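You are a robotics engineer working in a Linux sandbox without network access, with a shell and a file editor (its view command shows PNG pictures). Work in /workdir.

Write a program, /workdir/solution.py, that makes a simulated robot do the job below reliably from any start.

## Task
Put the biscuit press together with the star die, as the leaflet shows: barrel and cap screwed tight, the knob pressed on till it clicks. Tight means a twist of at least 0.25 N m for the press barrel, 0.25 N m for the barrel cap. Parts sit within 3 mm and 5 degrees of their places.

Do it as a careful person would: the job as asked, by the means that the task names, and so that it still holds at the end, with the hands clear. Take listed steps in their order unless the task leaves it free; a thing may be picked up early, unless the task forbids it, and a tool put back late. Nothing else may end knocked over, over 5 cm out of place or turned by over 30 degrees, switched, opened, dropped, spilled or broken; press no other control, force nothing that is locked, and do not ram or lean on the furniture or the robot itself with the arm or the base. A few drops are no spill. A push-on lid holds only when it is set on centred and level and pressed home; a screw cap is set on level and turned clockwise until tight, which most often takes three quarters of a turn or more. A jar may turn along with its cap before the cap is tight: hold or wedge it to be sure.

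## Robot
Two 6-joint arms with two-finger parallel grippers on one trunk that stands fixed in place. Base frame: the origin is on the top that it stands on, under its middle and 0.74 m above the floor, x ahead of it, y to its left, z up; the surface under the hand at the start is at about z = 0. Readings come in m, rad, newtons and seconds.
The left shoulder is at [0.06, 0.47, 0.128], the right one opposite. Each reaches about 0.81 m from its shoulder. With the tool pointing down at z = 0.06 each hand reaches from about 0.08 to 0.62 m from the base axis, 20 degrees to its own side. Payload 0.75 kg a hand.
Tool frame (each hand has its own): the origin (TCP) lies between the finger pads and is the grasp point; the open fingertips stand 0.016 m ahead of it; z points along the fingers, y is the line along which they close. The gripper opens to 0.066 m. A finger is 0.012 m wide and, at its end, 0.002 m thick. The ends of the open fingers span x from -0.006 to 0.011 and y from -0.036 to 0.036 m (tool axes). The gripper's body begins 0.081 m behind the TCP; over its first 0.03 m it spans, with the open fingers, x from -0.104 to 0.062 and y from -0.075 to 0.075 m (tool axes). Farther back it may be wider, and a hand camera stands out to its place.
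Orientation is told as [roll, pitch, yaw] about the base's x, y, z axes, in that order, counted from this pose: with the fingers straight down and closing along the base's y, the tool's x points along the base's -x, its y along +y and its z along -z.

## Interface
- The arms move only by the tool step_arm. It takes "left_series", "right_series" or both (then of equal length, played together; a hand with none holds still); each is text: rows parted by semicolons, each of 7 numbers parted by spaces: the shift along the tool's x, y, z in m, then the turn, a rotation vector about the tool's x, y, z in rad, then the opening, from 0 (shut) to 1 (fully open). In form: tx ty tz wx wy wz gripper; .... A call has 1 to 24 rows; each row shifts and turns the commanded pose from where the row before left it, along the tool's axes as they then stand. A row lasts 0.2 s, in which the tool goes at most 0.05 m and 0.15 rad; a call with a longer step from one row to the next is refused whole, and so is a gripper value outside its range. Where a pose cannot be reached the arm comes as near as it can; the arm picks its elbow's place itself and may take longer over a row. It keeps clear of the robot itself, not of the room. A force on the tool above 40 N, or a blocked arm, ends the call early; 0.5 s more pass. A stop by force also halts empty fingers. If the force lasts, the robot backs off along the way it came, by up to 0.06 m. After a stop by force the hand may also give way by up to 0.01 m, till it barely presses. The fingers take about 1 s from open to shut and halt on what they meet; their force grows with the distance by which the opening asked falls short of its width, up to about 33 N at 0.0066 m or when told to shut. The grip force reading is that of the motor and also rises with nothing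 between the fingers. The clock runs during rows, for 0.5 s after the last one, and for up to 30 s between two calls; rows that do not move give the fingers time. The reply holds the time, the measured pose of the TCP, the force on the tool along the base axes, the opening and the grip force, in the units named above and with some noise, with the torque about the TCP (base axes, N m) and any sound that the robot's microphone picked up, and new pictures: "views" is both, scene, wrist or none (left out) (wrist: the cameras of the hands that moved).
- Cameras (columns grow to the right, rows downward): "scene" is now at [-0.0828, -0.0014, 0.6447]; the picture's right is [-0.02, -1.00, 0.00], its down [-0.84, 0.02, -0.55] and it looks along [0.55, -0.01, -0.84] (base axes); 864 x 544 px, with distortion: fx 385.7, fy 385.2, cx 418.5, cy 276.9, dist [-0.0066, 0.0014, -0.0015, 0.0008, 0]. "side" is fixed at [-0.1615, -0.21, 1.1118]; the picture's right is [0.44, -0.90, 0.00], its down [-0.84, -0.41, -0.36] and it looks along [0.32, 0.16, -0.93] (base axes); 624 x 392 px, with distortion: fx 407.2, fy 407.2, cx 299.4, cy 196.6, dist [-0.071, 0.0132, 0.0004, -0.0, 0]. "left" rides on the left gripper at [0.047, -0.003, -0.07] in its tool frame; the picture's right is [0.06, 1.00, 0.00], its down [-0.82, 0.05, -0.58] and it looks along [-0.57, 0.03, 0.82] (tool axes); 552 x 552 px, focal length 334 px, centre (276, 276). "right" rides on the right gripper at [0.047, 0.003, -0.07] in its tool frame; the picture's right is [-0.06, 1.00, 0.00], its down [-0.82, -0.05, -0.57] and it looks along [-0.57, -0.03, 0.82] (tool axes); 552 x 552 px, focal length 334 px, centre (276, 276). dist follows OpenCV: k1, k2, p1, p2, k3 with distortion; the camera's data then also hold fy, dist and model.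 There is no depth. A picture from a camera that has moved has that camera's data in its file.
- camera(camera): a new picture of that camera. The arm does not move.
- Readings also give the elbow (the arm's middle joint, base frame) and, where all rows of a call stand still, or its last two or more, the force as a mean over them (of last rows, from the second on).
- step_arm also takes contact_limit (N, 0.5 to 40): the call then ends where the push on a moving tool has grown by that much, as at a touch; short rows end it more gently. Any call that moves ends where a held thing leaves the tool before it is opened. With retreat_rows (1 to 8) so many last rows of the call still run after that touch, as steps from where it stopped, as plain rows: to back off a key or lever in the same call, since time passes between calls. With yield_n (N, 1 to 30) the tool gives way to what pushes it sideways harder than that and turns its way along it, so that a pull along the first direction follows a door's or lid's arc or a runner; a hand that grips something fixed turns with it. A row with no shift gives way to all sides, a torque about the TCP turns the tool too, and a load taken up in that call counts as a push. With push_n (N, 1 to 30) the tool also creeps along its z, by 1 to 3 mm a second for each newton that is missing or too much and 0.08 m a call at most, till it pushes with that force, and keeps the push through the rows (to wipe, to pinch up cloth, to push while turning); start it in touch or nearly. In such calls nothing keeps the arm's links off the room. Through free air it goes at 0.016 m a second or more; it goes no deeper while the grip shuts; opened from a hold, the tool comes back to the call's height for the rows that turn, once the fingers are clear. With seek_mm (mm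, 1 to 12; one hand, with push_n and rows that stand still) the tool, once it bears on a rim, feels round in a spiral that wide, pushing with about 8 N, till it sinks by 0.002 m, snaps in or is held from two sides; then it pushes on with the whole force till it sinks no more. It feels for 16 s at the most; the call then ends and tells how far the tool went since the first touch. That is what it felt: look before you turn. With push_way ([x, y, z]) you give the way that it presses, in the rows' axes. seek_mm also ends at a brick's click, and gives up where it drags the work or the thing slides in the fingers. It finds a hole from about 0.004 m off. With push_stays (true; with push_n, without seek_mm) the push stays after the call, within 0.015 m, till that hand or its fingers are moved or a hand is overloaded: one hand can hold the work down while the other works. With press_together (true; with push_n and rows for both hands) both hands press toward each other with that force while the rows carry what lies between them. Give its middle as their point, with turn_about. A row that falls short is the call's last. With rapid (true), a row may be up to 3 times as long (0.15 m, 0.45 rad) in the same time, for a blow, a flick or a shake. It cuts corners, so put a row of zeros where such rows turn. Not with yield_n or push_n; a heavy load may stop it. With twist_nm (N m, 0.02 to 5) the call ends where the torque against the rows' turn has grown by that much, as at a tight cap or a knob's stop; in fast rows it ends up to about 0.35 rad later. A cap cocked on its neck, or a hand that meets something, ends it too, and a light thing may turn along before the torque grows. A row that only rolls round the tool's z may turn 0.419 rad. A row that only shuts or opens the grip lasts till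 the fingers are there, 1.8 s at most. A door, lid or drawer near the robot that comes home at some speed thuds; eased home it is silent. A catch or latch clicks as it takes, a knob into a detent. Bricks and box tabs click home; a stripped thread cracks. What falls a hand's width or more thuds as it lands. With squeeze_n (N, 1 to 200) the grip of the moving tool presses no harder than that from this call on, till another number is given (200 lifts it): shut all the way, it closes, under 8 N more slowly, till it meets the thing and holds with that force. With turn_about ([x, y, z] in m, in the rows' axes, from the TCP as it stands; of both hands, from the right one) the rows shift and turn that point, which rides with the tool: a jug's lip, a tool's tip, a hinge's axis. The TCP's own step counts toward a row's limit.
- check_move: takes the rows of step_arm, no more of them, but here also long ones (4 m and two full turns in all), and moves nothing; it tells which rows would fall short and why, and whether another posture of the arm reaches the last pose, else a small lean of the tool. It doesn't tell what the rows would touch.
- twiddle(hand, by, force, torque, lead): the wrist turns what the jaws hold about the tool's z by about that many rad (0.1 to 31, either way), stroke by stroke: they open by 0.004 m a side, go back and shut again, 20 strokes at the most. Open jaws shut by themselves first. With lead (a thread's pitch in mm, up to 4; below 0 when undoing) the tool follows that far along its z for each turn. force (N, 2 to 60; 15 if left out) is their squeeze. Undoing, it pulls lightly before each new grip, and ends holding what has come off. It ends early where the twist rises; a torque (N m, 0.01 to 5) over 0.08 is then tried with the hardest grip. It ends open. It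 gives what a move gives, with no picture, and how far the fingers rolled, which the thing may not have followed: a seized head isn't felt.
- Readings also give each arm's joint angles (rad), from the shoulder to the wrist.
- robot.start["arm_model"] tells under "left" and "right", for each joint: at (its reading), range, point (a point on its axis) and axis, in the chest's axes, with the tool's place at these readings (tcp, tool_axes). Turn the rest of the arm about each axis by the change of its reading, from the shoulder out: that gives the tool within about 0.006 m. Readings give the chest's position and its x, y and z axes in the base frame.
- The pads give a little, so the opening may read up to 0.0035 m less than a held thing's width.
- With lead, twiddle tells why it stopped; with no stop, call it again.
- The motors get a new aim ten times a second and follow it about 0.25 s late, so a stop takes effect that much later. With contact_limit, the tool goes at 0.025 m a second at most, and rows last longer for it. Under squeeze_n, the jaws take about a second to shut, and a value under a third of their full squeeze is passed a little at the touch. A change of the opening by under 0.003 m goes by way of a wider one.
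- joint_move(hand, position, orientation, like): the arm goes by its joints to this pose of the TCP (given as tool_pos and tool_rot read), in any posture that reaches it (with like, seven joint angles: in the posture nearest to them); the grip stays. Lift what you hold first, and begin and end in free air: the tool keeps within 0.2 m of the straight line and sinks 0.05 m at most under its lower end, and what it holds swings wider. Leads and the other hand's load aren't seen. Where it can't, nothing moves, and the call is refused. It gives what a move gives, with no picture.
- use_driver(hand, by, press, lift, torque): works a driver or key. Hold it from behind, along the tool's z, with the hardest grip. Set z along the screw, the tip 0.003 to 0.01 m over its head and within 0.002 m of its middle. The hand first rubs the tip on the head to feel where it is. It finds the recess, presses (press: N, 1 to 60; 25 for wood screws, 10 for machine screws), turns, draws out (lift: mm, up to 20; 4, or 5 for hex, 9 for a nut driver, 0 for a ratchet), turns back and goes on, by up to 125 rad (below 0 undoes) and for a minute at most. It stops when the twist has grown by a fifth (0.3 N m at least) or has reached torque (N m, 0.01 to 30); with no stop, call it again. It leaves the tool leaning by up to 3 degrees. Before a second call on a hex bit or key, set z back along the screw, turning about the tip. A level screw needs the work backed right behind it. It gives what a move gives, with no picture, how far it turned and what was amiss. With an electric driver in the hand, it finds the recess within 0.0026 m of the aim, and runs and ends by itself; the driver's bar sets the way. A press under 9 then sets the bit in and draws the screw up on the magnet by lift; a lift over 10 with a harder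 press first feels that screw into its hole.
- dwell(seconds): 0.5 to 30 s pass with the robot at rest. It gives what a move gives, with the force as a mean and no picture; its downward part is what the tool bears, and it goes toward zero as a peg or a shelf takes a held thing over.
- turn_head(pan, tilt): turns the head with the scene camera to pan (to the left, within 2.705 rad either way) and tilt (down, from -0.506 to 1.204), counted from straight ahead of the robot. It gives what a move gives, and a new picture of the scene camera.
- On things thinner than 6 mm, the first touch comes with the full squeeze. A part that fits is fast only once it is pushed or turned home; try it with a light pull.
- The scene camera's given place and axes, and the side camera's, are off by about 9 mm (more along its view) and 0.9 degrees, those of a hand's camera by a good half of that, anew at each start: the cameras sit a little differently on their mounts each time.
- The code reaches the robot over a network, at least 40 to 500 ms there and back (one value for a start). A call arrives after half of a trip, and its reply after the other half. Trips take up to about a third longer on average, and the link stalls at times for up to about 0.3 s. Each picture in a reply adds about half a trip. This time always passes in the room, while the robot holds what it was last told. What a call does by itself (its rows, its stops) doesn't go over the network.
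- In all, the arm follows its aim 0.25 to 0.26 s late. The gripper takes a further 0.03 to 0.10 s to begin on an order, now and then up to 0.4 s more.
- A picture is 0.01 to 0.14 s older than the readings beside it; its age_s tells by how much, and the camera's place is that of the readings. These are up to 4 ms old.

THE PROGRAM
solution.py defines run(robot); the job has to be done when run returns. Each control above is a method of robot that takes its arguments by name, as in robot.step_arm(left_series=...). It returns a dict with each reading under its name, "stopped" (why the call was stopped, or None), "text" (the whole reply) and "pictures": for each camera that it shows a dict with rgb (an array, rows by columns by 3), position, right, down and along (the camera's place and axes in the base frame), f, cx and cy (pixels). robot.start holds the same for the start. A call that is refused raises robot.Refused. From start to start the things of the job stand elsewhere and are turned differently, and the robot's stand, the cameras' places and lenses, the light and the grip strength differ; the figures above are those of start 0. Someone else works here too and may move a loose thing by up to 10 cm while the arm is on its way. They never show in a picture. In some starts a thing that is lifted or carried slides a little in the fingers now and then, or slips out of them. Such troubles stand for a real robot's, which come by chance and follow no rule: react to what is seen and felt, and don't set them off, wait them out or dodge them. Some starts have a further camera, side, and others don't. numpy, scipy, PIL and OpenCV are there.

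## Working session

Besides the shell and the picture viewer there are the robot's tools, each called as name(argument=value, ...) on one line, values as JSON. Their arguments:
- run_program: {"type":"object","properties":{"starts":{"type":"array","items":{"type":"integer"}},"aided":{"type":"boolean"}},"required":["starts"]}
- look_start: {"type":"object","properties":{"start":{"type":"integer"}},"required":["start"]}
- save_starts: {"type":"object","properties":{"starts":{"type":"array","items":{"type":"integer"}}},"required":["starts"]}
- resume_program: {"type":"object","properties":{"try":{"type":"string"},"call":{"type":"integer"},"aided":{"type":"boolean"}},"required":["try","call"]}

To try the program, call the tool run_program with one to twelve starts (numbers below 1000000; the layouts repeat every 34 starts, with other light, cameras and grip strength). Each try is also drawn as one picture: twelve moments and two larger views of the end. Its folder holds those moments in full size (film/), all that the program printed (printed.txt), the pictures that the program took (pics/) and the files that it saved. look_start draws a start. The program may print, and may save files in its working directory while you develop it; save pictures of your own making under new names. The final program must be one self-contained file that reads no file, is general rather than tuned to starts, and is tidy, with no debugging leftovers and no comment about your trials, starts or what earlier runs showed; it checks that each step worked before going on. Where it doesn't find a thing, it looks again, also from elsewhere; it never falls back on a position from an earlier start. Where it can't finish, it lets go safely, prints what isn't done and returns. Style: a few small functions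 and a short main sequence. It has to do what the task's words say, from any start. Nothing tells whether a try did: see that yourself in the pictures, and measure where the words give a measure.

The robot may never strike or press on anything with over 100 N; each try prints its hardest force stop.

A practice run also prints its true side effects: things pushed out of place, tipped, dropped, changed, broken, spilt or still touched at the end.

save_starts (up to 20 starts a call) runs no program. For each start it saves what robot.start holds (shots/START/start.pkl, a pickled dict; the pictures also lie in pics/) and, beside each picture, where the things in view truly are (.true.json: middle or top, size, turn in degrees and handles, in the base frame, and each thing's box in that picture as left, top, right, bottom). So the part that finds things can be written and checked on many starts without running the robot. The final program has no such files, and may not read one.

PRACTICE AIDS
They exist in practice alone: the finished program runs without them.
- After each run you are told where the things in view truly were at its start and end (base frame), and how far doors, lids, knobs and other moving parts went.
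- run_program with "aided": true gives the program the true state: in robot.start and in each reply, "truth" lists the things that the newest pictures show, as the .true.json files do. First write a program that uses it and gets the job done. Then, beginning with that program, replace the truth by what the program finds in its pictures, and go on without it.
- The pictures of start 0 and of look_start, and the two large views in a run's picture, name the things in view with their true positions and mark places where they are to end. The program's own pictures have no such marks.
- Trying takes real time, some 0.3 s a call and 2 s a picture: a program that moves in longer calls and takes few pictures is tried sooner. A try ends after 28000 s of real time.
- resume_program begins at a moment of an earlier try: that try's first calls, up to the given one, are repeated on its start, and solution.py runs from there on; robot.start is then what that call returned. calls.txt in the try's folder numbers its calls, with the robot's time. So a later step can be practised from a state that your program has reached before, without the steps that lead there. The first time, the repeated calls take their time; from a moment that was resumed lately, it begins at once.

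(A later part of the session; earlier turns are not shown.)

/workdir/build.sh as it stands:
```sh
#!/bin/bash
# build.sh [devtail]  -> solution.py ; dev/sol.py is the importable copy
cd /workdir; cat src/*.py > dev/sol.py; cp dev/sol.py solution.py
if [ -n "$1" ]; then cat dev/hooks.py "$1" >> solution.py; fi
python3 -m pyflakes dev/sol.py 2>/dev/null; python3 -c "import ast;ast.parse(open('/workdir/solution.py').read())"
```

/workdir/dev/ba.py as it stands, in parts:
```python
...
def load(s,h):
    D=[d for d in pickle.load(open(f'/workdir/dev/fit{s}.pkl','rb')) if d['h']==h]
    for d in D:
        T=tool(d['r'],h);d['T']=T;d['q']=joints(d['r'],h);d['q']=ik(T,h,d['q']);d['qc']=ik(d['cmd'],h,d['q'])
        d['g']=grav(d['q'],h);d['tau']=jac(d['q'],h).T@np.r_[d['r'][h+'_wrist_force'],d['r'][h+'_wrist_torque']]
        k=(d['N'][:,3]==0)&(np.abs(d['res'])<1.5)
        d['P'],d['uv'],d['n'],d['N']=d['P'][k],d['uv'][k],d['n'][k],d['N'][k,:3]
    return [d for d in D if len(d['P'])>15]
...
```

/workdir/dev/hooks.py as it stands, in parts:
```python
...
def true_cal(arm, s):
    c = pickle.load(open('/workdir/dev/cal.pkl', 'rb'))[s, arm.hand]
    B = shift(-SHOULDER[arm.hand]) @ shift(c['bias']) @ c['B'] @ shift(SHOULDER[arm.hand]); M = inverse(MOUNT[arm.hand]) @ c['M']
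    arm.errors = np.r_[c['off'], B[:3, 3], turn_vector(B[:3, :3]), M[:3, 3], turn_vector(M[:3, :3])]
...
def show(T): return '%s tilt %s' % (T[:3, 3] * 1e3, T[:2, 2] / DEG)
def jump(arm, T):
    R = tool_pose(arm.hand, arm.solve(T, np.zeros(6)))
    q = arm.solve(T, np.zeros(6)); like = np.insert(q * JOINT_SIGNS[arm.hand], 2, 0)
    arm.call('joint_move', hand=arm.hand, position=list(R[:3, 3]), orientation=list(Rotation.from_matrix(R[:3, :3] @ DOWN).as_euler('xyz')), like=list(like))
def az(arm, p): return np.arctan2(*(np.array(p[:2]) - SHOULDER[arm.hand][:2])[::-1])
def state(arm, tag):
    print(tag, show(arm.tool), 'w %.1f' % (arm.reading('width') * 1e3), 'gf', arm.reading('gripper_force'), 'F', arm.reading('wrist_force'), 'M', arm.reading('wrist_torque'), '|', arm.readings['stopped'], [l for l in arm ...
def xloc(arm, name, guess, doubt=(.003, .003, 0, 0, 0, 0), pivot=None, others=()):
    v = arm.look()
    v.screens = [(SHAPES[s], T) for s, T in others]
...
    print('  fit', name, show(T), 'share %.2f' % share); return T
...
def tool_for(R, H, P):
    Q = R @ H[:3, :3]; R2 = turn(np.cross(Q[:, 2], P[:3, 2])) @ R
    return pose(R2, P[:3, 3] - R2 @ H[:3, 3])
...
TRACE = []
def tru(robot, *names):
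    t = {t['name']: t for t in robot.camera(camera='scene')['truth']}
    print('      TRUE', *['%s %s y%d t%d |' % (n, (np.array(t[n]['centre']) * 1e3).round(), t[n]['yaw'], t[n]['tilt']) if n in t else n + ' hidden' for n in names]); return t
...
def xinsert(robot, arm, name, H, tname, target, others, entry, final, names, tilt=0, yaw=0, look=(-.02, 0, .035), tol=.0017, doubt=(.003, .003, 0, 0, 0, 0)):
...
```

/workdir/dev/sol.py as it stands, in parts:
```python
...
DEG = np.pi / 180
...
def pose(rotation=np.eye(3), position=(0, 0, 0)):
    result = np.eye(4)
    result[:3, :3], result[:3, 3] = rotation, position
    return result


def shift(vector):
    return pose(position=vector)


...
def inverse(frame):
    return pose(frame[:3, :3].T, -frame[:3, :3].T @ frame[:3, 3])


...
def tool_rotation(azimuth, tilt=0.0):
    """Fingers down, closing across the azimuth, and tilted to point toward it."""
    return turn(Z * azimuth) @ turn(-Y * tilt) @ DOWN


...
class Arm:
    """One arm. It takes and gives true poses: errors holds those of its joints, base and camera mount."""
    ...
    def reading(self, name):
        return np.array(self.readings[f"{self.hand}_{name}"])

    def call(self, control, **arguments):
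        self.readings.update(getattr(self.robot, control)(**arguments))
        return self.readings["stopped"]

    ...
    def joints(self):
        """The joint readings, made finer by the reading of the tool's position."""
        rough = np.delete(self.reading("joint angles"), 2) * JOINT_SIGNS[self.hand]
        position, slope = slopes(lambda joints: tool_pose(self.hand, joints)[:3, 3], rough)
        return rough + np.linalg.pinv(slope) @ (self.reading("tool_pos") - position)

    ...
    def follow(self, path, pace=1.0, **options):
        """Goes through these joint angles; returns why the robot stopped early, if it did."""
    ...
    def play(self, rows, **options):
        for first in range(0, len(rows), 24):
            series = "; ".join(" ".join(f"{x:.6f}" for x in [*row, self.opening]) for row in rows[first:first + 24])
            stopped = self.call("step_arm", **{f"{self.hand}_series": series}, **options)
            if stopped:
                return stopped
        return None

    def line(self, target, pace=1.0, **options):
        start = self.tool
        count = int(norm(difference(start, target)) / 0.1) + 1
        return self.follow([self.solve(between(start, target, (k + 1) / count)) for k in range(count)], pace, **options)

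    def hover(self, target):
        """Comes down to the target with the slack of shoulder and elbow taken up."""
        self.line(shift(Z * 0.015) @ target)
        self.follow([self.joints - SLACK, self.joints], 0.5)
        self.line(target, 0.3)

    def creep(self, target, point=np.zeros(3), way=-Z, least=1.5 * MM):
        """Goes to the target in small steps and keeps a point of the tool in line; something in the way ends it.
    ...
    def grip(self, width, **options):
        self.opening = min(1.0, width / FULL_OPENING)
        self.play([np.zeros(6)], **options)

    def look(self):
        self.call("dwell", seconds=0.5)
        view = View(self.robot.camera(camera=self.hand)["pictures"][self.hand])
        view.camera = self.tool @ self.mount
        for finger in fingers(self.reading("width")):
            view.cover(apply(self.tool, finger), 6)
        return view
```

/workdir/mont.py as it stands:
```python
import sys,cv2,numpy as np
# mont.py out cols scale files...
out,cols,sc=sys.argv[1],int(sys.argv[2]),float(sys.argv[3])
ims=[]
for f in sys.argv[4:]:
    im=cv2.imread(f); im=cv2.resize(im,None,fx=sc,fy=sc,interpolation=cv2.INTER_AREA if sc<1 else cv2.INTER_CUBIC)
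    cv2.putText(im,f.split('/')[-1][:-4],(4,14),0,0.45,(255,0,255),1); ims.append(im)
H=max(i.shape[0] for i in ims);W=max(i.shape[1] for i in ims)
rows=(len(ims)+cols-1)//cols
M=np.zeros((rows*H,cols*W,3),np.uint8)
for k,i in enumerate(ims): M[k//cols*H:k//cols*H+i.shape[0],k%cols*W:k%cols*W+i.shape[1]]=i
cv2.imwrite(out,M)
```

```bash
cd /workdir && cat dev/hooks.py dev/e9.py dev/e8.py
```

```text
# ======== development hooks
import pickle, os, sys
np.set_printoptions(precision=2, suppress=True, linewidth=200)
def true_cal(arm, s):
    c = pickle.load(open('/workdir/dev/cal.pkl', 'rb'))[s, arm.hand]
    B = shift(-SHOULDER[arm.hand]) @ shift(c['bias']) @ c['B'] @ shift(SHOULDER[arm.hand]); M = inverse(MOUNT[arm.hand]) @ c['M']
    arm.errors = np.r_[c['off'], B[:3, 3], turn_vector(B[:3, :3]), M[:3, 3], turn_vector(M[:3, :3])]
_n = [0]
def overlay(view, items, name):
    im = np.ascontiguousarray(np.clip(view.rgb, 0, 255).astype(np.uint8)[..., ::-1])
    for shape, T in items:
        for u in view.outline(shape, T, 5)[1]: cv2.circle(im, tuple(np.round(np.clip(u,-999,1999) * 16).astype(int)), 12, (255, 255, 0), -1, cv2.LINE_AA, 4)
    _n[0] += 1; cv2.imwrite('o%02d_%s.png' % (_n[0], name), im)
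def truth(robot, *names):
    T = {t['name']: t for t in robot.camera(camera='scene')['truth']}
    for n in names: print('   TRUTH', n, T[n]['centre'], 'yaw', T[n]['yaw'], 'tilt', T[n]['tilt'], T[n]['foot_top_z']) if n in T else print('   TRUTH', n, 'hidden')
    return T
def show(T): return '%s tilt %s' % (T[:3, 3] * 1e3, T[:2, 2] / DEG)
def jump(arm, T):
    R = tool_pose(arm.hand, arm.solve(T, np.zeros(6)))
    q = arm.solve(T, np.zeros(6)); like = np.insert(q * JOINT_SIGNS[arm.hand], 2, 0)
    arm.call('joint_move', hand=arm.hand, position=list(R[:3, 3]), orientation=list(Rotation.from_matrix(R[:3, :3] @ DOWN).as_euler('xyz')), like=list(like))
def az(arm, p): return np.arctan2(*(np.array(p[:2]) - SHOULDER[arm.hand][:2])[::-1])
def state(arm, tag):
    print(tag, show(arm.tool), 'w %.1f' % (arm.reading('width') * 1e3), 'gf', arm.reading('gripper_force'), 'F', arm.reading('wrist_force'), 'M', arm.reading('wrist_torque'), '|', arm.readings['stopped'], [l for l in arm.readings['text'].split('\n') if not l.startswith(('left_', 'right_', 'chest', 'head', 't:')) and 'allow a turn' not in l])
def xloc(arm, name, guess, doubt=(.003, .003, 0, 0, 0, 0), pivot=None, others=()):
    v = arm.look()
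    v.screens = [(SHAPES[s], T) for s, T in others]
    T, share = locate(SHAPES[name], [v], guess, doubt, pivot); overlay(v, [(SHAPES[name], T)], name)
    print('  fit', name, show(T), 'share %.2f' % share); return T
def xpick(arm, name, p, height, yaw=0, tilt=0, up=0.09, dx=0, **kw):
    R = tool_rotation(az(arm, p) + yaw, tilt); top = p[2] + SHAPES[name].height
    T = pose(R, [p[0], p[1], max(top + 0.045, p[2] + height + .03)])
    jump(arm, shift([0, 0, up]) @ T); arm.line(T)
    P = xloc(arm, name, shift(p)); G = pose(R, P[:3, 3] + Z * height) @ shift(-X * dx)
    arm.hover(shift(Z * (top + .025 - G[2, 3])) @ G); ok = arm.creep(G); state(arm, 'at grasp %.1f' % (ok * 1e3))
    arm.grip(0, **kw); state(arm, 'shut'); H = inverse(arm.tool) @ P
    arm.line(shift(Z * 0.06) @ arm.tool, 0.5); state(arm, 'lifted')
    H2 = inverse(arm.tool) @ xloc(arm, name, arm.tool @ H, HELD, arm.tool); print('  in hand', show(H), '->', show(H2))
    return H2
def tool_for(R, H, P):
    Q = R @ H[:3, :3]; R2 = turn(np.cross(Q[:, 2], P[:3, 2])) @ R
    return pose(R2, P[:3, 3] - R2 @ H[:3, 3])
HELD = [.0015, .0006, .0015, .01, .03, 0]
TRACE = []
def tru(robot, *names):
    t = {t['name']: t for t in robot.camera(camera='scene')['truth']}
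    print('      TRUE', *['%s %s y%d t%d |' % (n, (np.array(t[n]['centre']) * 1e3).round(), t[n]['yaw'], t[n]['tilt']) if n in t else n + ' hidden' for n in names]); return t
def xtighten(robot, arm, helper, ringH, names):
    site = (arm.tool @ ringH)[:3, 3] * [1, 1, 0]; R = tool_rotation(az(arm, site))
    arm.line(shift(Z * .085) @ arm.tool); q = arm.joints; q[5] = -2.7; arm.follow([arm.joints + (q - arm.joints) * k / 4 for k in (1, 2, 3, 4)])
    arm.line(tool_for(arm.tool[:3, :3], ringH, shift(site + Z * .075)), .3); state(arm, 'meeting')
    G = pose(tool_rotation(az(helper, site), 80 * DEG), (arm.tool @ ringH)[:3, 3] + Z * .009) @ shift(Z * -.008)
    q1 = helper.solve(G @ shift(-Z * .09), np.zeros(6)); q0 = helper.solve(shift(Z * .12) @ G @ shift(-Z * .09), np.zeros(6)); print(q0, q1, helper.joints)
    a = helper.joints; helper.follow([a + (q0 - a) * k / 10 for k in range(1, 11)]); print(helper.joints); helper.line(G @ shift(-Z * .09)); helper.line(G @ shift(-Z * .06))
    G[:3, 3] = (arm.tool @ ringH)[:3, 3] + Z * .009 - G[:3, 2] * .008
    print('left', helper.creep(G, Z * .008, G[:3, 2], 3 * MM), show(inverse(G) @ helper.tool)); helper.look()
    for stroke in range(4):
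        helper.grip(0); state(helper, 'helper shut'); tru(robot, *names); stop = None
        while arm.joints[5] < 2.4 and not stop:
            stop = arm.play([[0, 0, 0, 0, 0, .06]] * 8, twist_nm=.4); print('   j5 %.2f' % arm.joints[5], arm.reading('wrist_torque'), arm.reading('wrist_force'), helper.reading('wrist_torque'), helper.reading('wrist_force'), arm.tool[:3, 3] * 1e3, helper.tool[:3, 3] * 1e3, stop or '')
        tru(robot, *names); helper.look()
        if stop: state(arm, 'stopped'); break
        helper.grip(1); q = arm.joints; q[5] = -2.7; arm.follow([arm.joints + (q - arm.joints) * k / 4 for k in (1, 2, 3, 4)]); print('back', show(inverse(helper.tool) @ arm.tool @ ringH))
def xinsert(robot, arm, name, H, tname, target, others, entry, final, names, tilt=0, yaw=0, look=(-.02, 0, .035), tol=.0017, doubt=(.003, .003, 0, 0, 0, 0)):
    R = tool_rotation(az(arm, target[:3, 3]), tilt) @ turn(Z * yaw); at = lambda z: tool_for(R, H, shift(target[:3, 3] * [1, 1, 0] + Z * z))
    for attempt in range(4):
        T = shift(Z * look[2]) @ at(entry) @ shift([look[0], look[1], 0]); arm.line(shift(Z * max(0, T[2, 3] - arm.tool[2, 3])) @ arm.tool); arm.line(T)
        H = inverse(arm.tool) @ xloc(arm, name, arm.tool @ H, HELD, arm.tool); print('  H', show(H))
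        target = xloc(arm, tname, target, doubt, others=[(name, arm.tool @ H)] + [(n, shift(Z * z) @ target) for n, z in others])
        arm.hover(at(entry + .015)); TRACE.clear()
        left = arm.creep(at(max(final - .001, entry - .004)), H[:3, 3]); print(np.array(TRACE).T[[0, 1, 2, 5]]); tru(robot, *names)
        if left > tol:
            arm.play([np.zeros(6)] * 3, push_n=8, seek_mm=4); state(arm, 'seek'); tru(robot, *names); left = (arm.tool @ H)[2, 3] - max(final - .001, entry - .004)
        if left < tol:
            TRACE.clear(); left = arm.creep(at(final - .001), H[:3, 3], least=.002); print('final left', left); print(np.array(TRACE).T[[0, 1, 2, 5]] if TRACE else ''); tru(robot, *names); return H
    raise Trouble(name)
def run(robot):
    readings = dict(robot.start); arm = Arm(robot, 'left', readings); true_cal(arm, 0); other = Arm(robot, 'right', readings); true_cal(other, 0)
    jump(other, pose(tool_rotation(0), [.3, -.47, .25]))
    H = xpick(arm, 'barrel', [.408, .281, 0], 0.096, dx=.001); names = ['press barrel', 'die ring']
    H = xinsert(robot, arm, 'barrel', H, 'ring', shift([.178, -.004, 0]), [('die', .004)], .018, .015, names)
    pickle.dump(H, open('/workdir/dev/H.pkl', 'wb'))
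    arm.play([[0, 0, 0, 0, 0, .1]] * 8); tru(robot, *names)
    xtighten(robot, arm, other, H @ shift(-Z * .015), names)
def creep(arm, target, point, mode, gate=.0006):
    tr = []
    if mode[0] == 'w':
        q = arm.joints; arm.follow([q - [0, .06, .03, 0, -.06, 0], q], .5)
        T = shift(Z * .016) @ target; arm.line(T, .3)
    for _ in range(45):
        tool = arm.tool; miss = apply(target, point) - apply(tool, point)
        if miss[2] > -0.3 * MM: break
        inline = norm(miss[:2]) < gate + max(0, -miss[2] - 6 * MM) / 6
        sink = np.clip(-miss[2] / 4, 1.5 * MM, 6 * MM) * (inline or 'n' in mode)
        if 'f' in mode: arm.line(shift(-Z * sink) @ between(tool, shift(-Z * miss[2]) @ target, 0.7))
        elif 'r' in mode:
            wrist = apply(tool, -Z * .2); arm_ = apply(tool, point) - wrist; w = np.cross(arm_, np.r_[miss[:2], 0]) / (arm_ @ arm_) * .8
            arm.line(shift(wrist - Z * sink) @ pose(turn(w)) @ shift(-wrist) @ tool)
        else: arm.line(shift(np.r_[0.7 * miss[:2], -sink]) @ tool)
        tr.append(np.r_[(apply(arm.tool, point) - apply(target, point)) * 1e3, sink * 1e3, norm(difference(arm.tool, target)[3:5]) / DEG, arm.reading('wrist_force')[2]])
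    return np.array(tr)
def run(robot):
    readings = dict(robot.start); arm = Arm(robot, 'right', readings); rng = np.random.default_rng(1); log = {}
    jump(arm, pose(tool_rotation(az(arm, [.25, -.05])), [.25, -.05, .18]))
    for mode in ('t', 'wt', 'wtn', 'wf', 'wr', 'wrn'):
        for trial in range(6):
            p = [.27 + rng.uniform(-.02, .02), rng.uniform(-.08, -.03), [.11, .15, .07][trial % 3]]; T = pose(tool_rotation(az(arm, p)), p); point = Z * [.095, .01, .01][trial % 3]
            arm.line(shift(np.r_[rng.uniform(-.02, .02, 2), .045]) @ T); arm.line(shift(Z * .03) @ T); arm.line(shift(Z * .025) @ T, .5)
            log[mode, trial] = creep(arm, T, point, mode)
    pickle.dump(log, open('log.pkl', 'wb'))
```

```bash
cd /workdir && sed -n '105,115p;180,195p' runs/019_start0/calls.txt | cut -c1-260; grep -v TRUE runs/019_start0/printed.txt | tail -32 | cut -c1-220; cat dev/ba.py dev/boardfit.py
```

```text
105 169.2 s camera
106 170.7 s step_arm
107 176.2 s step_arm
108 177.8 s step_arm
109 178.9 s step_arm
110 183.0 s step_arm
111 185.8 s step_arm
112 186.8 s step_arm
113 187.7 s step_arm
114 188.7 s step_arm
115 189.6 s step_arm
180 312.4 s camera
181 313.6 s step_arm
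182 319.2 s step_arm
183 323.9 s step_arm
184 325.6 s step_arm
185 325.8 s camera
186 328.2 s step_arm
187 330.6 s step_arm
188 332.9 s step_arm
189 335.3 s step_arm
190 337.6 s step_arm
191 340.9 s step_arm
192 343.6 s step_arm
193 345.9 s step_arm
194 347.7 s step_arm
195 348.0 s camera
   j5 -0.30 [-0.06 -0.17  0.1 ] [ 0.   0.7 -4.1] [-0.05  0.11 -0.01] [0.2 0.9 2.6] [175.63  -7.7  183.02] [175.6  -10.14  84.61] 
   j5 0.17 [ 0.   -0.2   0.04] [ 0.3 -1.9 -2.1] [-0.01  0.23  0.  ] [-0.2  1.   1.6] [175.83  -7.7  183.02] [175.5  -10.04  84.81] 
   j5 0.66 [-0.14 -0.3   0.05] [-0.6 -0.4 -3.2] [0.06 0.3  0.  ] [-0.7  0.6  1.3] [176.03  -7.7  183.13] [175.4   -9.94  85.01] 
   j5 1.14 [-0.21 -0.37  0.04] [-1.6 -0.2 -2.8] [-0.09  0.46 -0.09] [-1.2  1.6  2.6] [176.12  -8.   183.22] [175.4   -9.53  85.31] 
   j5 1.61 [-0.63 -0.25  0.06] [-2.3  4.6 -8.2] [-0.08  0.28 -0.09] [1.1 1.7 4. ] [175.51  -8.71 183.41] [175.51  -9.52  85.62] 
   j5 2.10 [-0.42 -0.12  0.08] [-1.9  1.1 -5.6] [-0.15  0.18 -0.1 ] [-0.4  1.5  3.6] [175.12  -8.49 183.18] [175.71  -9.53  85.52] 
   j5 2.57 [-0.27  0.04  0.06] [ 0.6 -1.1 -4.5] [-0.06  0.06 -0.09] [-0.3  1.2  3.5] [174.82  -8.29 182.98] [175.81  -9.53  85.52] 
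back [10.07  0.37  4.05] tilt [-56.31  -0.21]
helper shut [175.71 -10.44  84.32] tilt [13.58 54.66] w 54.4 gf 32.9 F [0.3 0.6 2.6] M [-0.31  0.05 -0.01] | None []
   j5 -2.23 [-0.03  0.19  0.1 ] [-0.6  1.1 -2.7] [-0.3  -0.03 -0.08] [0.7 0.5 2.6] [175.22  -7.7  184.09] [175.81 -10.54  84.42] 
   j5 -1.75 [0.25 0.   0.03] [ 0.8 -5.2  0.4] [-0.17  0.02 -0.06] [0.6 1.8 2.3] [175.52  -7.71 184.01] [175.81 -10.54  84.42] 
   j5 -1.27 [ 0.01 -0.09  0.07] [-0.1 -0.3 -2.9] [-0.19  0.04 -0.03] [0.  0.5 2.8] [175.62  -7.71 184.01] [175.71 -10.43  84.62] 
   j5 -0.79 [ 0.15 -0.12  0.06] [ 0.9 -2.7 -2.1] [-0.09  0.06 -0.01] [0.  0.5 1.4] [175.62  -7.8  183.91] [175.61 -10.43  84.72] 
   j5 -0.31 [ 0.16 -0.09  0.09] [ 1.  -4.9  0.3] [-0.09  0.07 -0.05] [0.2 1.1 1.8] [175.62  -7.9  183.8 ] [175.52 -10.33  84.72] 
   j5 0.18 [-0.07 -0.17  0.06] [ 0.5  0.6 -3.4] [-0.1   0.12 -0.05] [0.4 0.9 1.8] [175.62  -7.7  183.91] [175.52 -10.33  85.02] 
   j5 0.65 [-0.18 -0.24  0.07] [-0.3  2.3 -5.2] [-0.06  0.2  -0.04] [-0.5  0.5  2.3] [175.72  -7.81 184.02] [175.42 -10.23  85.22] 
   j5 1.13 [ 0.13 -0.12  0.06] [ 0.8 -4.3 -0.7] [ 0.11  0.14 -0.02] [0.5 0.9 1.7] [175.82  -8.01 184.02] [175.22  -9.82  85.52] 
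   j5 1.61 [-0.54 -0.17  0.09] [-1.6  2.9 -7.4] [-0.05  0.17 -0.01] [0.  2.5 3.5] [175.61  -8.21 184.  ] [175.23  -9.72  85.72] 
   j5 2.10 [-0.24 -0.08  0.1 ] [ 0.2 -1.5 -3.3] [-0.13  0.09 -0.06] [0.7 1.4 3. ] [174.82  -8.3  183.19] [175.32  -9.92  85.22] 
   j5 2.58 [-0.46 -0.03  0.07] [-4.1  7.6 -8.8] [-0.27  0.06 -0.06] [0.6 2.5 3.5] [174.52  -8.19 183.08] [175.42  -9.92  85.32] 
back [9.77 0.37 4.52] tilt [-56.3   -0.26]
helper shut [175.8  -10.74  83.52] tilt [13.64 54.62] w 54.5 gf 32.9 F [0.4 1.  0.9] M [-0.21  0.    0.02] | None []
   j5 -2.23 [0.07 0.07 0.04] [ 0.4 -0.2 -3.3] [-0.19 -0.06 -0.03] [-0.7  1.   1.5] [175.13  -7.49 183.49] [175.8  -10.84  83.62] 
   j5 -1.75 [-0.11 -0.07  0.06] [-0.3  1.2 -3.8] [-0.16 -0.02 -0.07] [-0.5  0.1  1.8] [175.33  -7.5  183.51] [175.8  -10.84  83.72] 
   j5 -1.26 [-0.12 -0.13  0.06] [-1.   1.5 -3.9] [-0.17  0.02 -0.06] [0.7 0.5 2. ] [175.53  -7.5  183.51] [175.71 -10.84  83.82] 
   j5 -0.78 [-0.05 -0.11  0.07] [-1.1 -0.2 -3.4] [-0.08 -0.01 -0.05] [0.  1.  1.2] [175.53  -7.5  183.51] [175.61 -10.74  84.02] 
   j5 -0.34 [-0.19 -0.08  0.52] [-3.4  6.  -6.9] [-0.2  -0.06 -0.44] [0.1 2.3 1.4] [175.73  -7.6  183.61] [175.9  -10.75  84.21] 
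   j5 0.14 [ 0.15 -0.15  0.63] [-0.5 -3.3 -0.1] [ 0.24  0.06 -0.5 ] [-0.7 -1.2  1.2] [176.23  -7.21 184.14] [177.49 -10.87  84.51] 
   j5 0.60 [ 0.05 -0.01  0.9 ] [-0.7  0.7 -3.6] [ 0.23 -0.12 -0.81] [-1.3 -1.4  0.6] [177.62  -7.1  184.05] [177.79 -10.87  84.31] 
   j5 1.11 [0.07 0.18 0.5 ] [ 0.5  5.5 -6.6] [-0.1  -0.36 -0.45] [-2.7  1.3  1.8] [180.63  -5.82 184.46] [172.53  -9.29  84.12] 
   j5 1.32 [-0.31 -0.02 -0.48] [-0.3  4.5 -3.9] [ 0.22 -0.14  0.39] [-1.1 -0.6 -1.9] [181.21  -7.73 184.84] [169.74  -8.85  83.73] stopped in row 5 (left hand): the torque grew by the amount asked; the commanded pose is 
stopped [181.11  -7.43 184.95] tilt [ 0.97 -0.27] w 40.2 gf 32.9 F [-1.3  8.8 -5.4] M [-0.35 -0.15 -0.37] | None []
import sys,pickle;sys.path.insert(0,'/workdir/dev')
from boardfit import *
def grav(q,h):
    F=frames(q,h)
    M=[(1,0.793,[0.02,0,0.264]),(2,0.322,[0,0,0.1057]),(3,0.414,[0,0,0.0513]),(4,0.115,[0,0,0.047]),(5,0.65,[-0.015,0,0.03])]
    t=np.zeros(6)
    for i in range(6):
        a=F[i][:3,:3]@AX[i]
        for k,m,c in M:
            if k>=i: t[i]+=np.cross((F[k]@np.r_[c,1])[:3]-F[i][:3,3],[0,0,-9.81*m])@a
    return t
def load(s,h):
    D=[d for d in pickle.load(open(f'/workdir/dev/fit{s}.pkl','rb')) if d['h']==h]
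    for d in D:
        T=tool(d['r'],h);d['T']=T;d['q']=joints(d['r'],h);d['q']=ik(T,h,d['q']);d['qc']=ik(d['cmd'],h,d['q'])
        d['g']=grav(d['q'],h);d['tau']=jac(d['q'],h).T@np.r_[d['r'][h+'_wrist_force'],d['r'][h+'_wrist_torque']]
        k=(d['N'][:,3]==0)&(np.abs(d['res'])<1.5)
        d['P'],d['uv'],d['n'],d['N']=d['P'][k],d['uv'][k],d['n'][k],d['N'][k,:3]
    return [d for d in D if len(d['P'])>15]
def solve(D,h,use,verbose=True):
    spec=dict(off=(6,.05),mp=(3,.01),mr=(3,.02),sag=(6,.03),bl=(6,.02),bp=(3,.005),br=(3,.01),f=(1,10),gain=(6,.02),k1=(1,.05),sg=(6,.02),tau=(6,.02),c=(2,3),rho=(1,.003),px=(1,1),ln=(4,.003),bz=(1,.003))
    idx={};n=0;sd=[]
    for k in use: idx[k]=slice(n,n+spec[k][0]);n+=spec[k][0];sd+=[spec[k][1]]*spec[k][0]
    sd=np.array(sd)
    def g(x,k): return x[idx[k]] if k in idx else np.zeros(spec[k][0])
    def cam(x,d):
        q=d['q']+g(x,'off')+g(x,'sag')*d['g']+g(x,'bl')*np.tanh((d['qc']-d['q'])/0.001)+g(x,'gain')*(d['q']-[0,0,1.6,0,1.5,0])+g(x,'sg')*np.tanh(d['g']/0.02)+g(x,'tau')*d['tau']
        Bs=pose(p=SH[h]+g(x,'bp'))@pose(rv(g(x,'br')))@pose(p=-SH[h])
        return Bs@fk(q,h)@inv(d['T'])@d['C0']@pose(rv(g(x,'mr')),g(x,'mp'))
    def res1(x,d,C=None):
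        C=cam(x,d);m=np.cross(np.cross(d['N'],[0,0,1]),d['P']-C[:3,3]);m/=np.linalg.norm(m,axis=1)[:,None];m*=np.sign((m*(d['N']+[0,0,1])).sum(1))[:,None];P=d['P']+g(x,'rho')*(m-d['N']-[0,0,1])
        u=proj(C,P,1,0)[0];u=u*(1+g(x,'k1')*(u**2).sum(1,keepdims=True))*(333.5+g(x,'f'))+275.5+g(x,'c')
        return ((u-d['uv'])*d['n']).sum(1)+g(x,'px')
    r=least_squares(lambda x:np.concatenate([res1(x,d)[::2] for d in D]+[x/sd]),np.zeros(n),x_scale=sd,loss='soft_l1',f_scale=1,max_nfev=25)
    e=r.fun[:-n]
    print(h,'+'.join(use),'med %.2f rms %.2f'%(np.median(abs(e)),np.sqrt(np.mean(np.minimum(e**2,25)))))
    if verbose:
        for k in use: print('    ',k,g(r.x,k)*(1 if k in('f','k1','c','px') else 1e3))
    return r.x,cam,res1
if __name__=='__main__':
  for s in(0,9):
    for h in('right','left'):
        D=load(s,h)
        b=['off','mp','mr']
        solve(D,h,b,0);solve(D,h,b+['sag'],0);solve(D,h,b+['sag','bl'],0);solve(D,h,b+['sag','bp','br'],0);solve(D,h,b+['sag','gain'],0)
        solve(D,h,b+['sag','bl','bp','br','gain','f','k1','sg','tau'])
import sys,pickle,cv2;sys.path.insert(0,'/workdir/dev')
from kin import *
from scipy.optimize import least_squares
np.set_printoptions(precision=3,suppress=True,linewidth=200)
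def campose(p):
    R=np.c_[p['right'],p['down'],p['along']];return pose(Rot.from_matrix(R).as_matrix(),p['position'])
def proj(C,P,f=333.5,c=275.5):
    v=(P-C[:3,3])@C[:3,:3];return v[...,:2]/v[...,2:]*f+c,v[...,2]
def samp(im,uv): 
    s=uv.shape[:-1];u=uv.reshape(-1,1,2).astype(np.float32) if uv.ndim==2 else uv.astype(np.float32)
    return cv2.remap(im,u,None,cv2.INTER_LINEAR,borderMode=cv2.BORDER_CONSTANT,borderValue=np.nan).reshape(s+im.shape[2:])
def teal(rgb):
    a=cv2.GaussianBlur(rgb.astype(np.float32),(0,0),0.7)+4
    s=np.log(a[...,1]/a[...,0]);b=np.log(a[...,2]/a[...,1]);g=a.mean(2)
    s[(g<45)|(b<-0.7)|(s<-0.35)|(s>0.55)]=np.nan
    return s
def board_pts(B,size,C):
    P=[];N=[]
    for k in range(4):
        n=np.array([[1,0,0],[0,1,0],[-1,0,0],[0,-1,0]][k],float);t=np.array([-n[1],n[0],0])
        half=abs(n[:2]@size)/2;ln=abs(t[:2]@size)/2-0.006
        nw=B[:3,:3]@n;m=B[:3,3]+nw*half
        vis=(C[:3,3]-m)@nw>0
        for s in np.linspace(-ln,ln,24):
            p=m+B[:3,:3]@t*s;p[2]=0 if vis else 0.008
            P.append(p);N.append(np.r_[nw,vis])
    return np.array(P),np.array(N)
def measure(S,C,P,N,w):
    uv,z=proj(C,P);t=proj(C,P+np.cross(N[:,:3],[0,0,1])*1e-3)[0]-uv;n=np.c_[-t[:,1],t[:,0]];n/=np.linalg.norm(n,axis=1)[:,None]
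    n*=np.sign((n*(proj(C,P+N[:,:3]*1e-3)[0]-uv)).sum(1))[:,None]
    k=4;o=np.arange(-w-k,w+k+1)
    pr=samp(S,uv[:,None]+n[:,None]*o[:,None])
    win=np.lib.stride_tricks.sliding_window_view(pr,2*k+1,axis=1)
    ins=win[...,:k-1].mean(2);out=win[...,k+2:].mean(2)
    d=np.nan_to_num(win[...,:k].mean(2)-win[...,k+1:].mean(2),nan=-1)
    j=d.argmax(1);i=np.arange(len(P));ok=(d[i,j]>0.1)&(z>0.05)
    f=(win[i,j]-out[i,j,None])/(ins[i,j]-out[i,j]+1e-9)[:,None]
    e=j-w+f[:,k-2:k+3].sum(1)-2.5
    ok&=np.abs(e-(j-w))<1.5
    return ok,uv+n*e[:,None],n
def fit(pic,boards,C0):
    S=teal(pic['rgb']);x=np.zeros(6)
    C=lambda x:C0@pose(rv(x[3:]),x[:3])
    for w,sc in((40,6),(20,3),(8,1),(4,.5),(3,.5)):
        P,N=map(np.vstack,zip(*[board_pts(B,s,C(x)) for B,s in boards]))
        ok,uv,n=measure(S,C(x),P,N,w)
        if ok.sum()<15:return None
        wt=np.where(N[ok,3]>0,0.5,1)
        r=least_squares(lambda x:np.r_[((proj(C(x),P[ok])[0]-uv[ok])*n[ok]).sum(1)*wt,x/np.r_[[.02]*3,[.1]*3]*sc*.5],x,loss='cauchy',f_scale=sc,x_scale=[.01]*3+[.03]*3)
        x=r.x
    res=r.fun[:-6]/wt
    return dict(C=C(x),P=P[ok],N=N[ok],uv=uv[ok],n=n[ok],res=res,sd=np.sqrt(np.diag(np.linalg.inv(r.jac.T@r.jac)))*0.5)
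if __name__=='__main__':
  for s in sys.argv[1:]:
    T,log=pickle.load(open(f'/workdir/runs/004_start{s}/log.pkl','rb'))
    boards=[(pose(rv([0,0,np.radians(T[b]['yaw'])]),T[b]['centre']),np.array(T[b]['size'][:2])) for b in('die board','barrel board')]
    out=[]
    for L_ in log:
        if 'g' in L_: continue
        C0=campose(L_['pic']);f=fit(L_['pic'],boards,C0)
        if f is None: continue
        E=inv(C0)@f['C'];f.update(h=L_['h'],r=L_['r'],cmd=L_['cmd'],C0=C0);out.append(f)
        if len(out)%12==0: print(L_['h'],len(f['res']),'%.2f %.2f'%(np.median(np.abs(f['res'])),np.median(f['res'][f['N'][:,3]>0])),(f['C'][:3,3]-C0[:3,3])*1e3,np.degrees(rvec(f['C'][:3,:3]@C0[:3,:3].T)),f['sd'][:3]*1e3)
    pickle.dump(out,open(f'/workdir/dev/fit{s}.pkl','wb'))
```

```bash
cd /workdir && cat > dev/e10.py <<'EOF'
def run(robot):
    readings = dict(robot.start); arm = Arm(robot, 'left', readings); true_cal(arm, 0); helper = Arm(robot, 'right', readings); true_cal(helper, 0)
    arm.opening = helper.opening = 0; arm.call('dwell', seconds=.5); names = ['press barrel', 'die ring']
    H = pickle.load(open('/workdir/dev/H.pkl', 'rb'))
    def pr(stop=''): print('   j5 %.2f' % arm.joints[5], arm.reading('wrist_torque'), helper.reading('wrist_torque'), 'w %.1f %.1f' % (arm.reading('width') * 1e3, helper.reading('width') * 1e3), stop or '')
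    pr()
    stop = arm.play([[0, 0, 0, 0, 0, .06]] * 24, twist_nm=.2); pr(stop)
    for k in range(10):
        if arm.reading('wrist_torque')[2] > .42: break
        arm.play([[0, 0, 0, 0, 0, .03]]); pr()
    arm.call('dwell', seconds=.5); pr(); tru(robot, *names)
    arm.play([[0, 0, 0, 0, 0, -.06]]); pr()
    helper.grip(1); pr(); helper.line(helper.tool @ shift(-Z * .07), .5); helper.line(shift([0, -.1, .08]) @ helper.tool); tru(robot, *names)
    q = arm.joints; q[5] = 0; arm.follow([q])
    H = inverse(arm.tool) @ xloc(arm, 'barrel', arm.tool @ H, [.002, .001, .003, .02, .04, 0], arm.tool); print(show(H))
    T = tool_for(tool_rotation(az(arm, [.178, -.004])), H, shift([.178, -.004, .0085]))
    arm.hover(shift(Z * .025) @ T); print(arm.creep(shift(-Z * .004) @ T, H[:3, 3])); print(np.array(TRACE).T[[0, 1, 2, 5]]); state(arm, 'down'); tru(robot, *names)
    arm.line(shift(Z * .001) @ arm.tool); state(arm, 'relaxed')
    arm.grip(1); state(arm, 'open'); tru(robot, *names); arm.line(shift(Z * .08) @ arm.tool, .5); tru(robot, *names); arm.look()
EOF
./build.sh dev/e10.py
```

```text
(no output)
```

resume_program(try="019_start0", call=188, aided=true)

```text
start 0: the program ran to its end; ended at 372 s after 37 calls; force stops 0; side effects: none; picture: runs/020_start0/film.png
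truly, at the start (base frame, m): die ring middle [0.174, -0.003, 0.009], turned 113.0 degrees; star die middle [0.178, -0.185, 0.019], turned 90.0 degrees; plunger middle [0.084, 0.276, 0.078], turned -90.0 degrees; finger grip middle [0.288, -0.16, 0.019], turned -90.0 degrees; stop sleeve middle [0.048, -0.088, 0.012], turned -167.0 degrees; press barrel middle [0.408, 0.281, 0.055], turned 87.0 degrees; barrel cap middle [0.189, 0.296, 0.016], turned -111.0 degrees; plunger knob middle [0.096, 0.035, 0.015], turned 46.0 degrees; ribbon die middle [0.178, -0.26, 0.019], turned 90.0 degrees; yellow t-shirt middle [0.2, -0.693, 0.011]; barrel board middle [0.238, 0.22, 0.004], turned -90.0 degrees; die board middle [0.238, -0.185, 0.008], turned -90.0 degrees
truly, at the end (base frame, m): die ring middle [0.179, -0.004, 0.009], turned 119.0 degrees; star die middle [0.179, -0.004, 0.006], turned 100.0 degrees; plunger middle [0.084, 0.276, 0.078], turned -90.0 degrees; finger grip middle [0.288, -0.16, 0.019], turned -90.0 degrees; stop sleeve middle [0.048, -0.088, 0.012], turned -167.0 degrees; press barrel middle [0.179, -0.004, 0.064], turned 39.0 degrees; barrel cap middle [0.189, 0.296, 0.016], turned -111.0 degrees; plunger knob middle [0.096, 0.035, 0.015], turned 46.0 degrees; flower die middle [0.178, -0.11, 0.019], turned 90.0 degrees; ribbon die middle [0.178, -0.26, 0.019], turned 90.0 degrees; die board middle [0.238, -0.185, 0.008], turned -90.0 degrees; barrel board middle [0.238, 0.22, 0.004], turned -90.0 degrees; press leaflet middle [0.501, 0.015, 0.133], turned -86.0 degrees
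   j5 -1.26 [-0.32  0.    0.08] [-0.11 -0.07 -0.01] w 51.1 53.8 
   j5 -0.41 [ 0.13  0.13 -0.18] [ 0.37 -0.13  0.16] w 51.1 54.0 stopped in row 15 (left hand): the torque grew by the amount asked; the commanded pose is now the measured one
   j5 -0.41 [-0.02  0.12  0.25] [ 0.25 -0.17 -0.14] w 51.1 54.0 
   j5 -0.39 [0.14 0.15 0.34] [ 0.23 -0.18 -0.29] w 51.1 54.0 
   j5 -0.36 [0.12 0.14 0.47] [ 0.14 -0.21 -0.38] w 51.1 54.0 
   j5 -0.36 [0.06 0.1  0.41] [ 0.11 -0.17 -0.35] w 51.1 54.0 
      TRUE press barrel [176.  -8. 145.] y59 t1 | die ring [176.  -9.  90.] y139 t1 |
   j5 -0.36 [ 0.07  0.07 -0.38] [0.29 0.03 0.25] w 51.1 54.0 
   j5 -0.38 [ 0.13  0.11 -0.06] [-0.33  0.05  0.05] w 51.1 66.0 
      TRUE press barrel [175.  -8. 144.] y60 t1 | die ring [176.  -8.  89.] y140 t1 |
  fit barrel [174.91  -7.82  89.1 ] tilt [-0.25  0.36] share 0.91
[ 0.58 -0.74 93.51] tilt [0.13 0.12]
0.004539852894768132
[[ 0.66  0.47  0.4   0.72  0.3   0.19  0.43  0.46  0.41  0.41  0.34]
 [-0.79  0.4   0.2  -0.28  0.45  0.37 -0.09 -0.77 -1.55 -1.55 -1.52]
 [21.24 15.95 12.75  9.25  7.06  5.35  4.75  4.74  4.64  4.64  4.54]
 [ 2.3   2.6   2.8   2.7   2.9   2.8   4.8  11.8  11.1  16.1  16.7 ]]
down [178.81  -4.99 102.55] tilt [ 0.24 -0.56] w 51.3 gf 31.0 F [ 2.9 -7.8 16.7] M [ 0.29  0.04 -0.02] | None []
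      TRUE press barrel [179.  -4.  64.] y39 t0 | die ring [179.  -4.   9.] y119 t0 |
relaxed [178.81  -4.99 102.55] tilt [ 0.3  -0.59] w 51.3 gf 31.1 F [ 3.7 -7.3 16. ] M [ 0.31  0.05 -0.02] | None []
open [178.16  -2.72  97.38] tilt [ 0.17 -0.1 ] w 66.1 gf 0.0 F [ 1.  -2.3  4.5] M [0.24 0.08 0.01] | None []
      TRUE press barrel [179.  -4.  64.] y39 t0 | die ring [179.  -4.   9.] y119 t0 |
      TRUE press barrel [179.  -4.  64.] y39 t0 | die ring [179.  -4.   9.] y119 t0 |
```

```bash
cd /workdir
tail -2 runs/020_start0/calls.txt; cat > dev/e11.py <<'EOF'
def release(robot, arm, names, width=1, up=.08):
    arm.grip(width); state(arm, 'open'); tru(robot, *names); arm.line(shift(Z * up) @ arm.tool, .5); tru(robot, *names)
def run(robot):
    readings = dict(robot.start); arm = Arm(robot, 'left', readings); true_cal(arm, 0); helper = Arm(robot, 'right', readings); true_cal(helper, 0)
    arm.call('dwell', seconds=.5); names = ['plunger', 'press barrel', 'die ring']
    jump(helper, pose(tool_rotation(0), [.3, -.47, .25]))
    arm.line(shift([0, .1, .08]) @ arm.tool)
    H = xpick(arm, 'plunger', [.084, .276, 0], 0.137, tilt=20 * DEG, dx=.002); tru(robot, *names)
    arm.line(shift(Z * .11) @ arm.tool)
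    H = xinsert(robot, arm, 'plunger', H, 'barrel', shift([.179, -.004, .0085]), [], .1185, .0085, names, tilt=20 * DEG, look=(-.03, 0, .03))
    state(arm, 'in'); release(robot, arm, names, .04); arm.look()
EOF
./build.sh dev/e11.py
```

```text
224 371.4 s dwell
225 371.6 s camera
```

resume_program(try="020_start0", call=224, aided=true)

```text
start 0: the program ran to its end; ended at 450 s after 73 calls; force stops 0; side effects: none; picture: runs/021_start0/film.png
truly, at the start (base frame, m): die ring middle [0.174, -0.003, 0.009], turned 113.0 degrees; star die middle [0.178, -0.185, 0.019], turned 90.0 degrees; plunger middle [0.084, 0.276, 0.078], turned -90.0 degrees; finger grip middle [0.288, -0.16, 0.019], turned -90.0 degrees; stop sleeve middle [0.048, -0.088, 0.012], turned -167.0 degrees; press barrel middle [0.408, 0.281, 0.055], turned 87.0 degrees; barrel cap middle [0.189, 0.296, 0.016], turned -111.0 degrees; plunger knob middle [0.096, 0.035, 0.015], turned 46.0 degrees; ribbon die middle [0.178, -0.26, 0.019], turned 90.0 degrees; yellow t-shirt middle [0.2, -0.693, 0.011]; barrel board middle [0.238, 0.22, 0.004], turned -90.0 degrees; die board middle [0.238, -0.185, 0.008], turned -90.0 degrees
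truly, at the end (base frame, m): die ring middle [0.18, 0.001, 0.009], turned 116.0 degrees; plunger middle [0.18, 0.0, 0.086], turned -85.0 degrees; finger grip middle [0.288, -0.16, 0.019], turned -90.0 degrees; stop sleeve middle [0.048, -0.088, 0.012], turned -167.0 degrees; press barrel middle [0.18, 0.001, 0.064], turned 36.0 degrees; barrel cap middle [0.189, 0.296, 0.016], turned -111.0 degrees; plunger knob middle [0.096, 0.035, 0.015], turned 46.0 degrees; flower die middle [0.178, -0.11, 0.019], turned 90.0 degrees; die board middle [0.238, -0.185, 0.008], turned -90.0 degrees; barrel board middle [0.238, 0.22, 0.004], turned -90.0 degrees; ribbon die middle [0.178, -0.26, 0.019], turned 90.0 degrees; press leaflet middle [0.501, 0.015, 0.133], turned -86.0 degrees; yellow t-shirt middle [0.2, -0.693, 0.011]
  fit plunger [ 83.68 275.59   0.  ] tilt [-0. -0.] share 0.99
at grasp -1.4 [ 83.95 273.3  136.31] tilt [  2.46 -19.36] w 66.0 gf 0.0 F [0.5 1.2 4.1] M [ 0.19 -0.03 -0.03] | None []
shut [ 83.85 273.18 135.82] tilt [  2.51 -19.38] w 7.7 gf 33.6 F [1.1 1.8 7.6] M [ 0.45  0.08 -0.05] | None []
lifted [ 85.05 274.75 186.1 ] tilt [  2.36 -17.68] w 7.7 gf 33.0 F [ 0.4 -3.3 -5.1] M [-0.25 -0.03 -0.01] | None []
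  fit plunger [ 84.17 281.81  51.24] tilt [ 0.06 -1.87] share 0.98
  in hand [ 48.59   0.09 126.85] tilt [-19.54   0.02] -> [ 48.74  -0.07 125.94] tilt [-19.59  -0.13]
      TRUE plunger [ 84. 280. 129.] y-90 t2 | press barrel [179.  -4.  64.] y39 t0 | die ring [179.  -4.   9.] y119 t0 |
  fit plunger [182.91 -33.44 155.17] tilt [ 0.14 -0.65] share 0.97
  H [ 48.07  -0.19 126.05] tilt [-19.44  -0.11]
  fit barrel [179.   -4.    8.5] tilt [0. 0.] share 0.00
[[ 1.29  1.04 -0.07 -0.35 -0.28 -0.34]
 [-0.2  -0.06 -0.4   0.6  -0.29 -0.16]
 [ 7.59  6.49  4.78  1.41  1.29 -1.01]
 [ 4.5   3.9   4.    3.6   4.7   5.1 ]]
      TRUE plunger [179.  -4. 190.] y-83 t1 | press barrel [179.  -4.  64.] y39 t0 | die ring [179.  -4.   9.] y119 t0 |
final left 0.0022492118505573755
[[-0.57 -0.81 -0.92 -0.81 -0.51 -0.44 -0.46  0.03  0.52  0.55  0.52 -0.11  0.07  0.05 -0.28 -0.19  0.24  0.47  0.64  0.82  1.08  0.85]
 [ 0.16  1.05  0.24  0.12  0.02 -0.89 -0.59 -0.91 -0.52 -0.09 -0.92 -0.41 -0.1  -0.52  0.15 -0.22 -0.2  -0.3  -1.04 -2.38 -3.16 -3.46]
 [96.5  86.81 79.5  72.18 65.19 59.37 51.47 44.66 37.57 30.88 25.06 19.56 15.17 11.56  8.67  7.36  4.36  2.86  2.45  2.34  2.44  2.25]
 [ 4.    3.5   3.5   2.4   3.3   3.9   3.2   2.4   3.1   4.    4.2   3.1   4.    3.8   3.8   4.    3.3   3.6   8.7  13.7  14.3  15.3 ]]
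      TRUE plunger [180.  -3.  86.] y-83 t0 | press barrel [179.  -3.  64.] y39 t0 | die ring [179.  -3.   9.] y119 t0 |
in [180.68  -6.42 144.64] tilt [  4.71 -20.19] w 7.7 gf 33.8 F [ 2.1 -7.7 15.3] M [ 0.41  0.12 -0.03] | None []
open [180.08  -2.84 137.83] tilt [  4.75 -19.26] w 38.5 gf 0.1 F [ 0.8 -0.3  4.2] M [-0.06  0.04  0.04] | None []
      TRUE plunger [181.   0.  86.] y-84 t0 | press barrel [180.   0.  64.] y37 t0 | die ring [180.   0.   9.] y117 t0 |
      TRUE plunger [180.   0.  86.] y-85 t0 | press barrel [180.   1.  64.] y36 t0 | die ring [180.   1.   9.] y116 t0 |
```

```bash
cd /workdir && ls runs/021_start0/ && python3 mont.py v/m.png 3 0.8 runs/021_start0/o0[124]*.png && tail -1 runs/021_start0/calls.txt
```

```text
calls.txt
film
film.png
o01_plunger.png
o02_plunger.png
o03_plunger.png
o04_barrel.png
pics
printed.txt
solution.py
297 450.1 s camera
```

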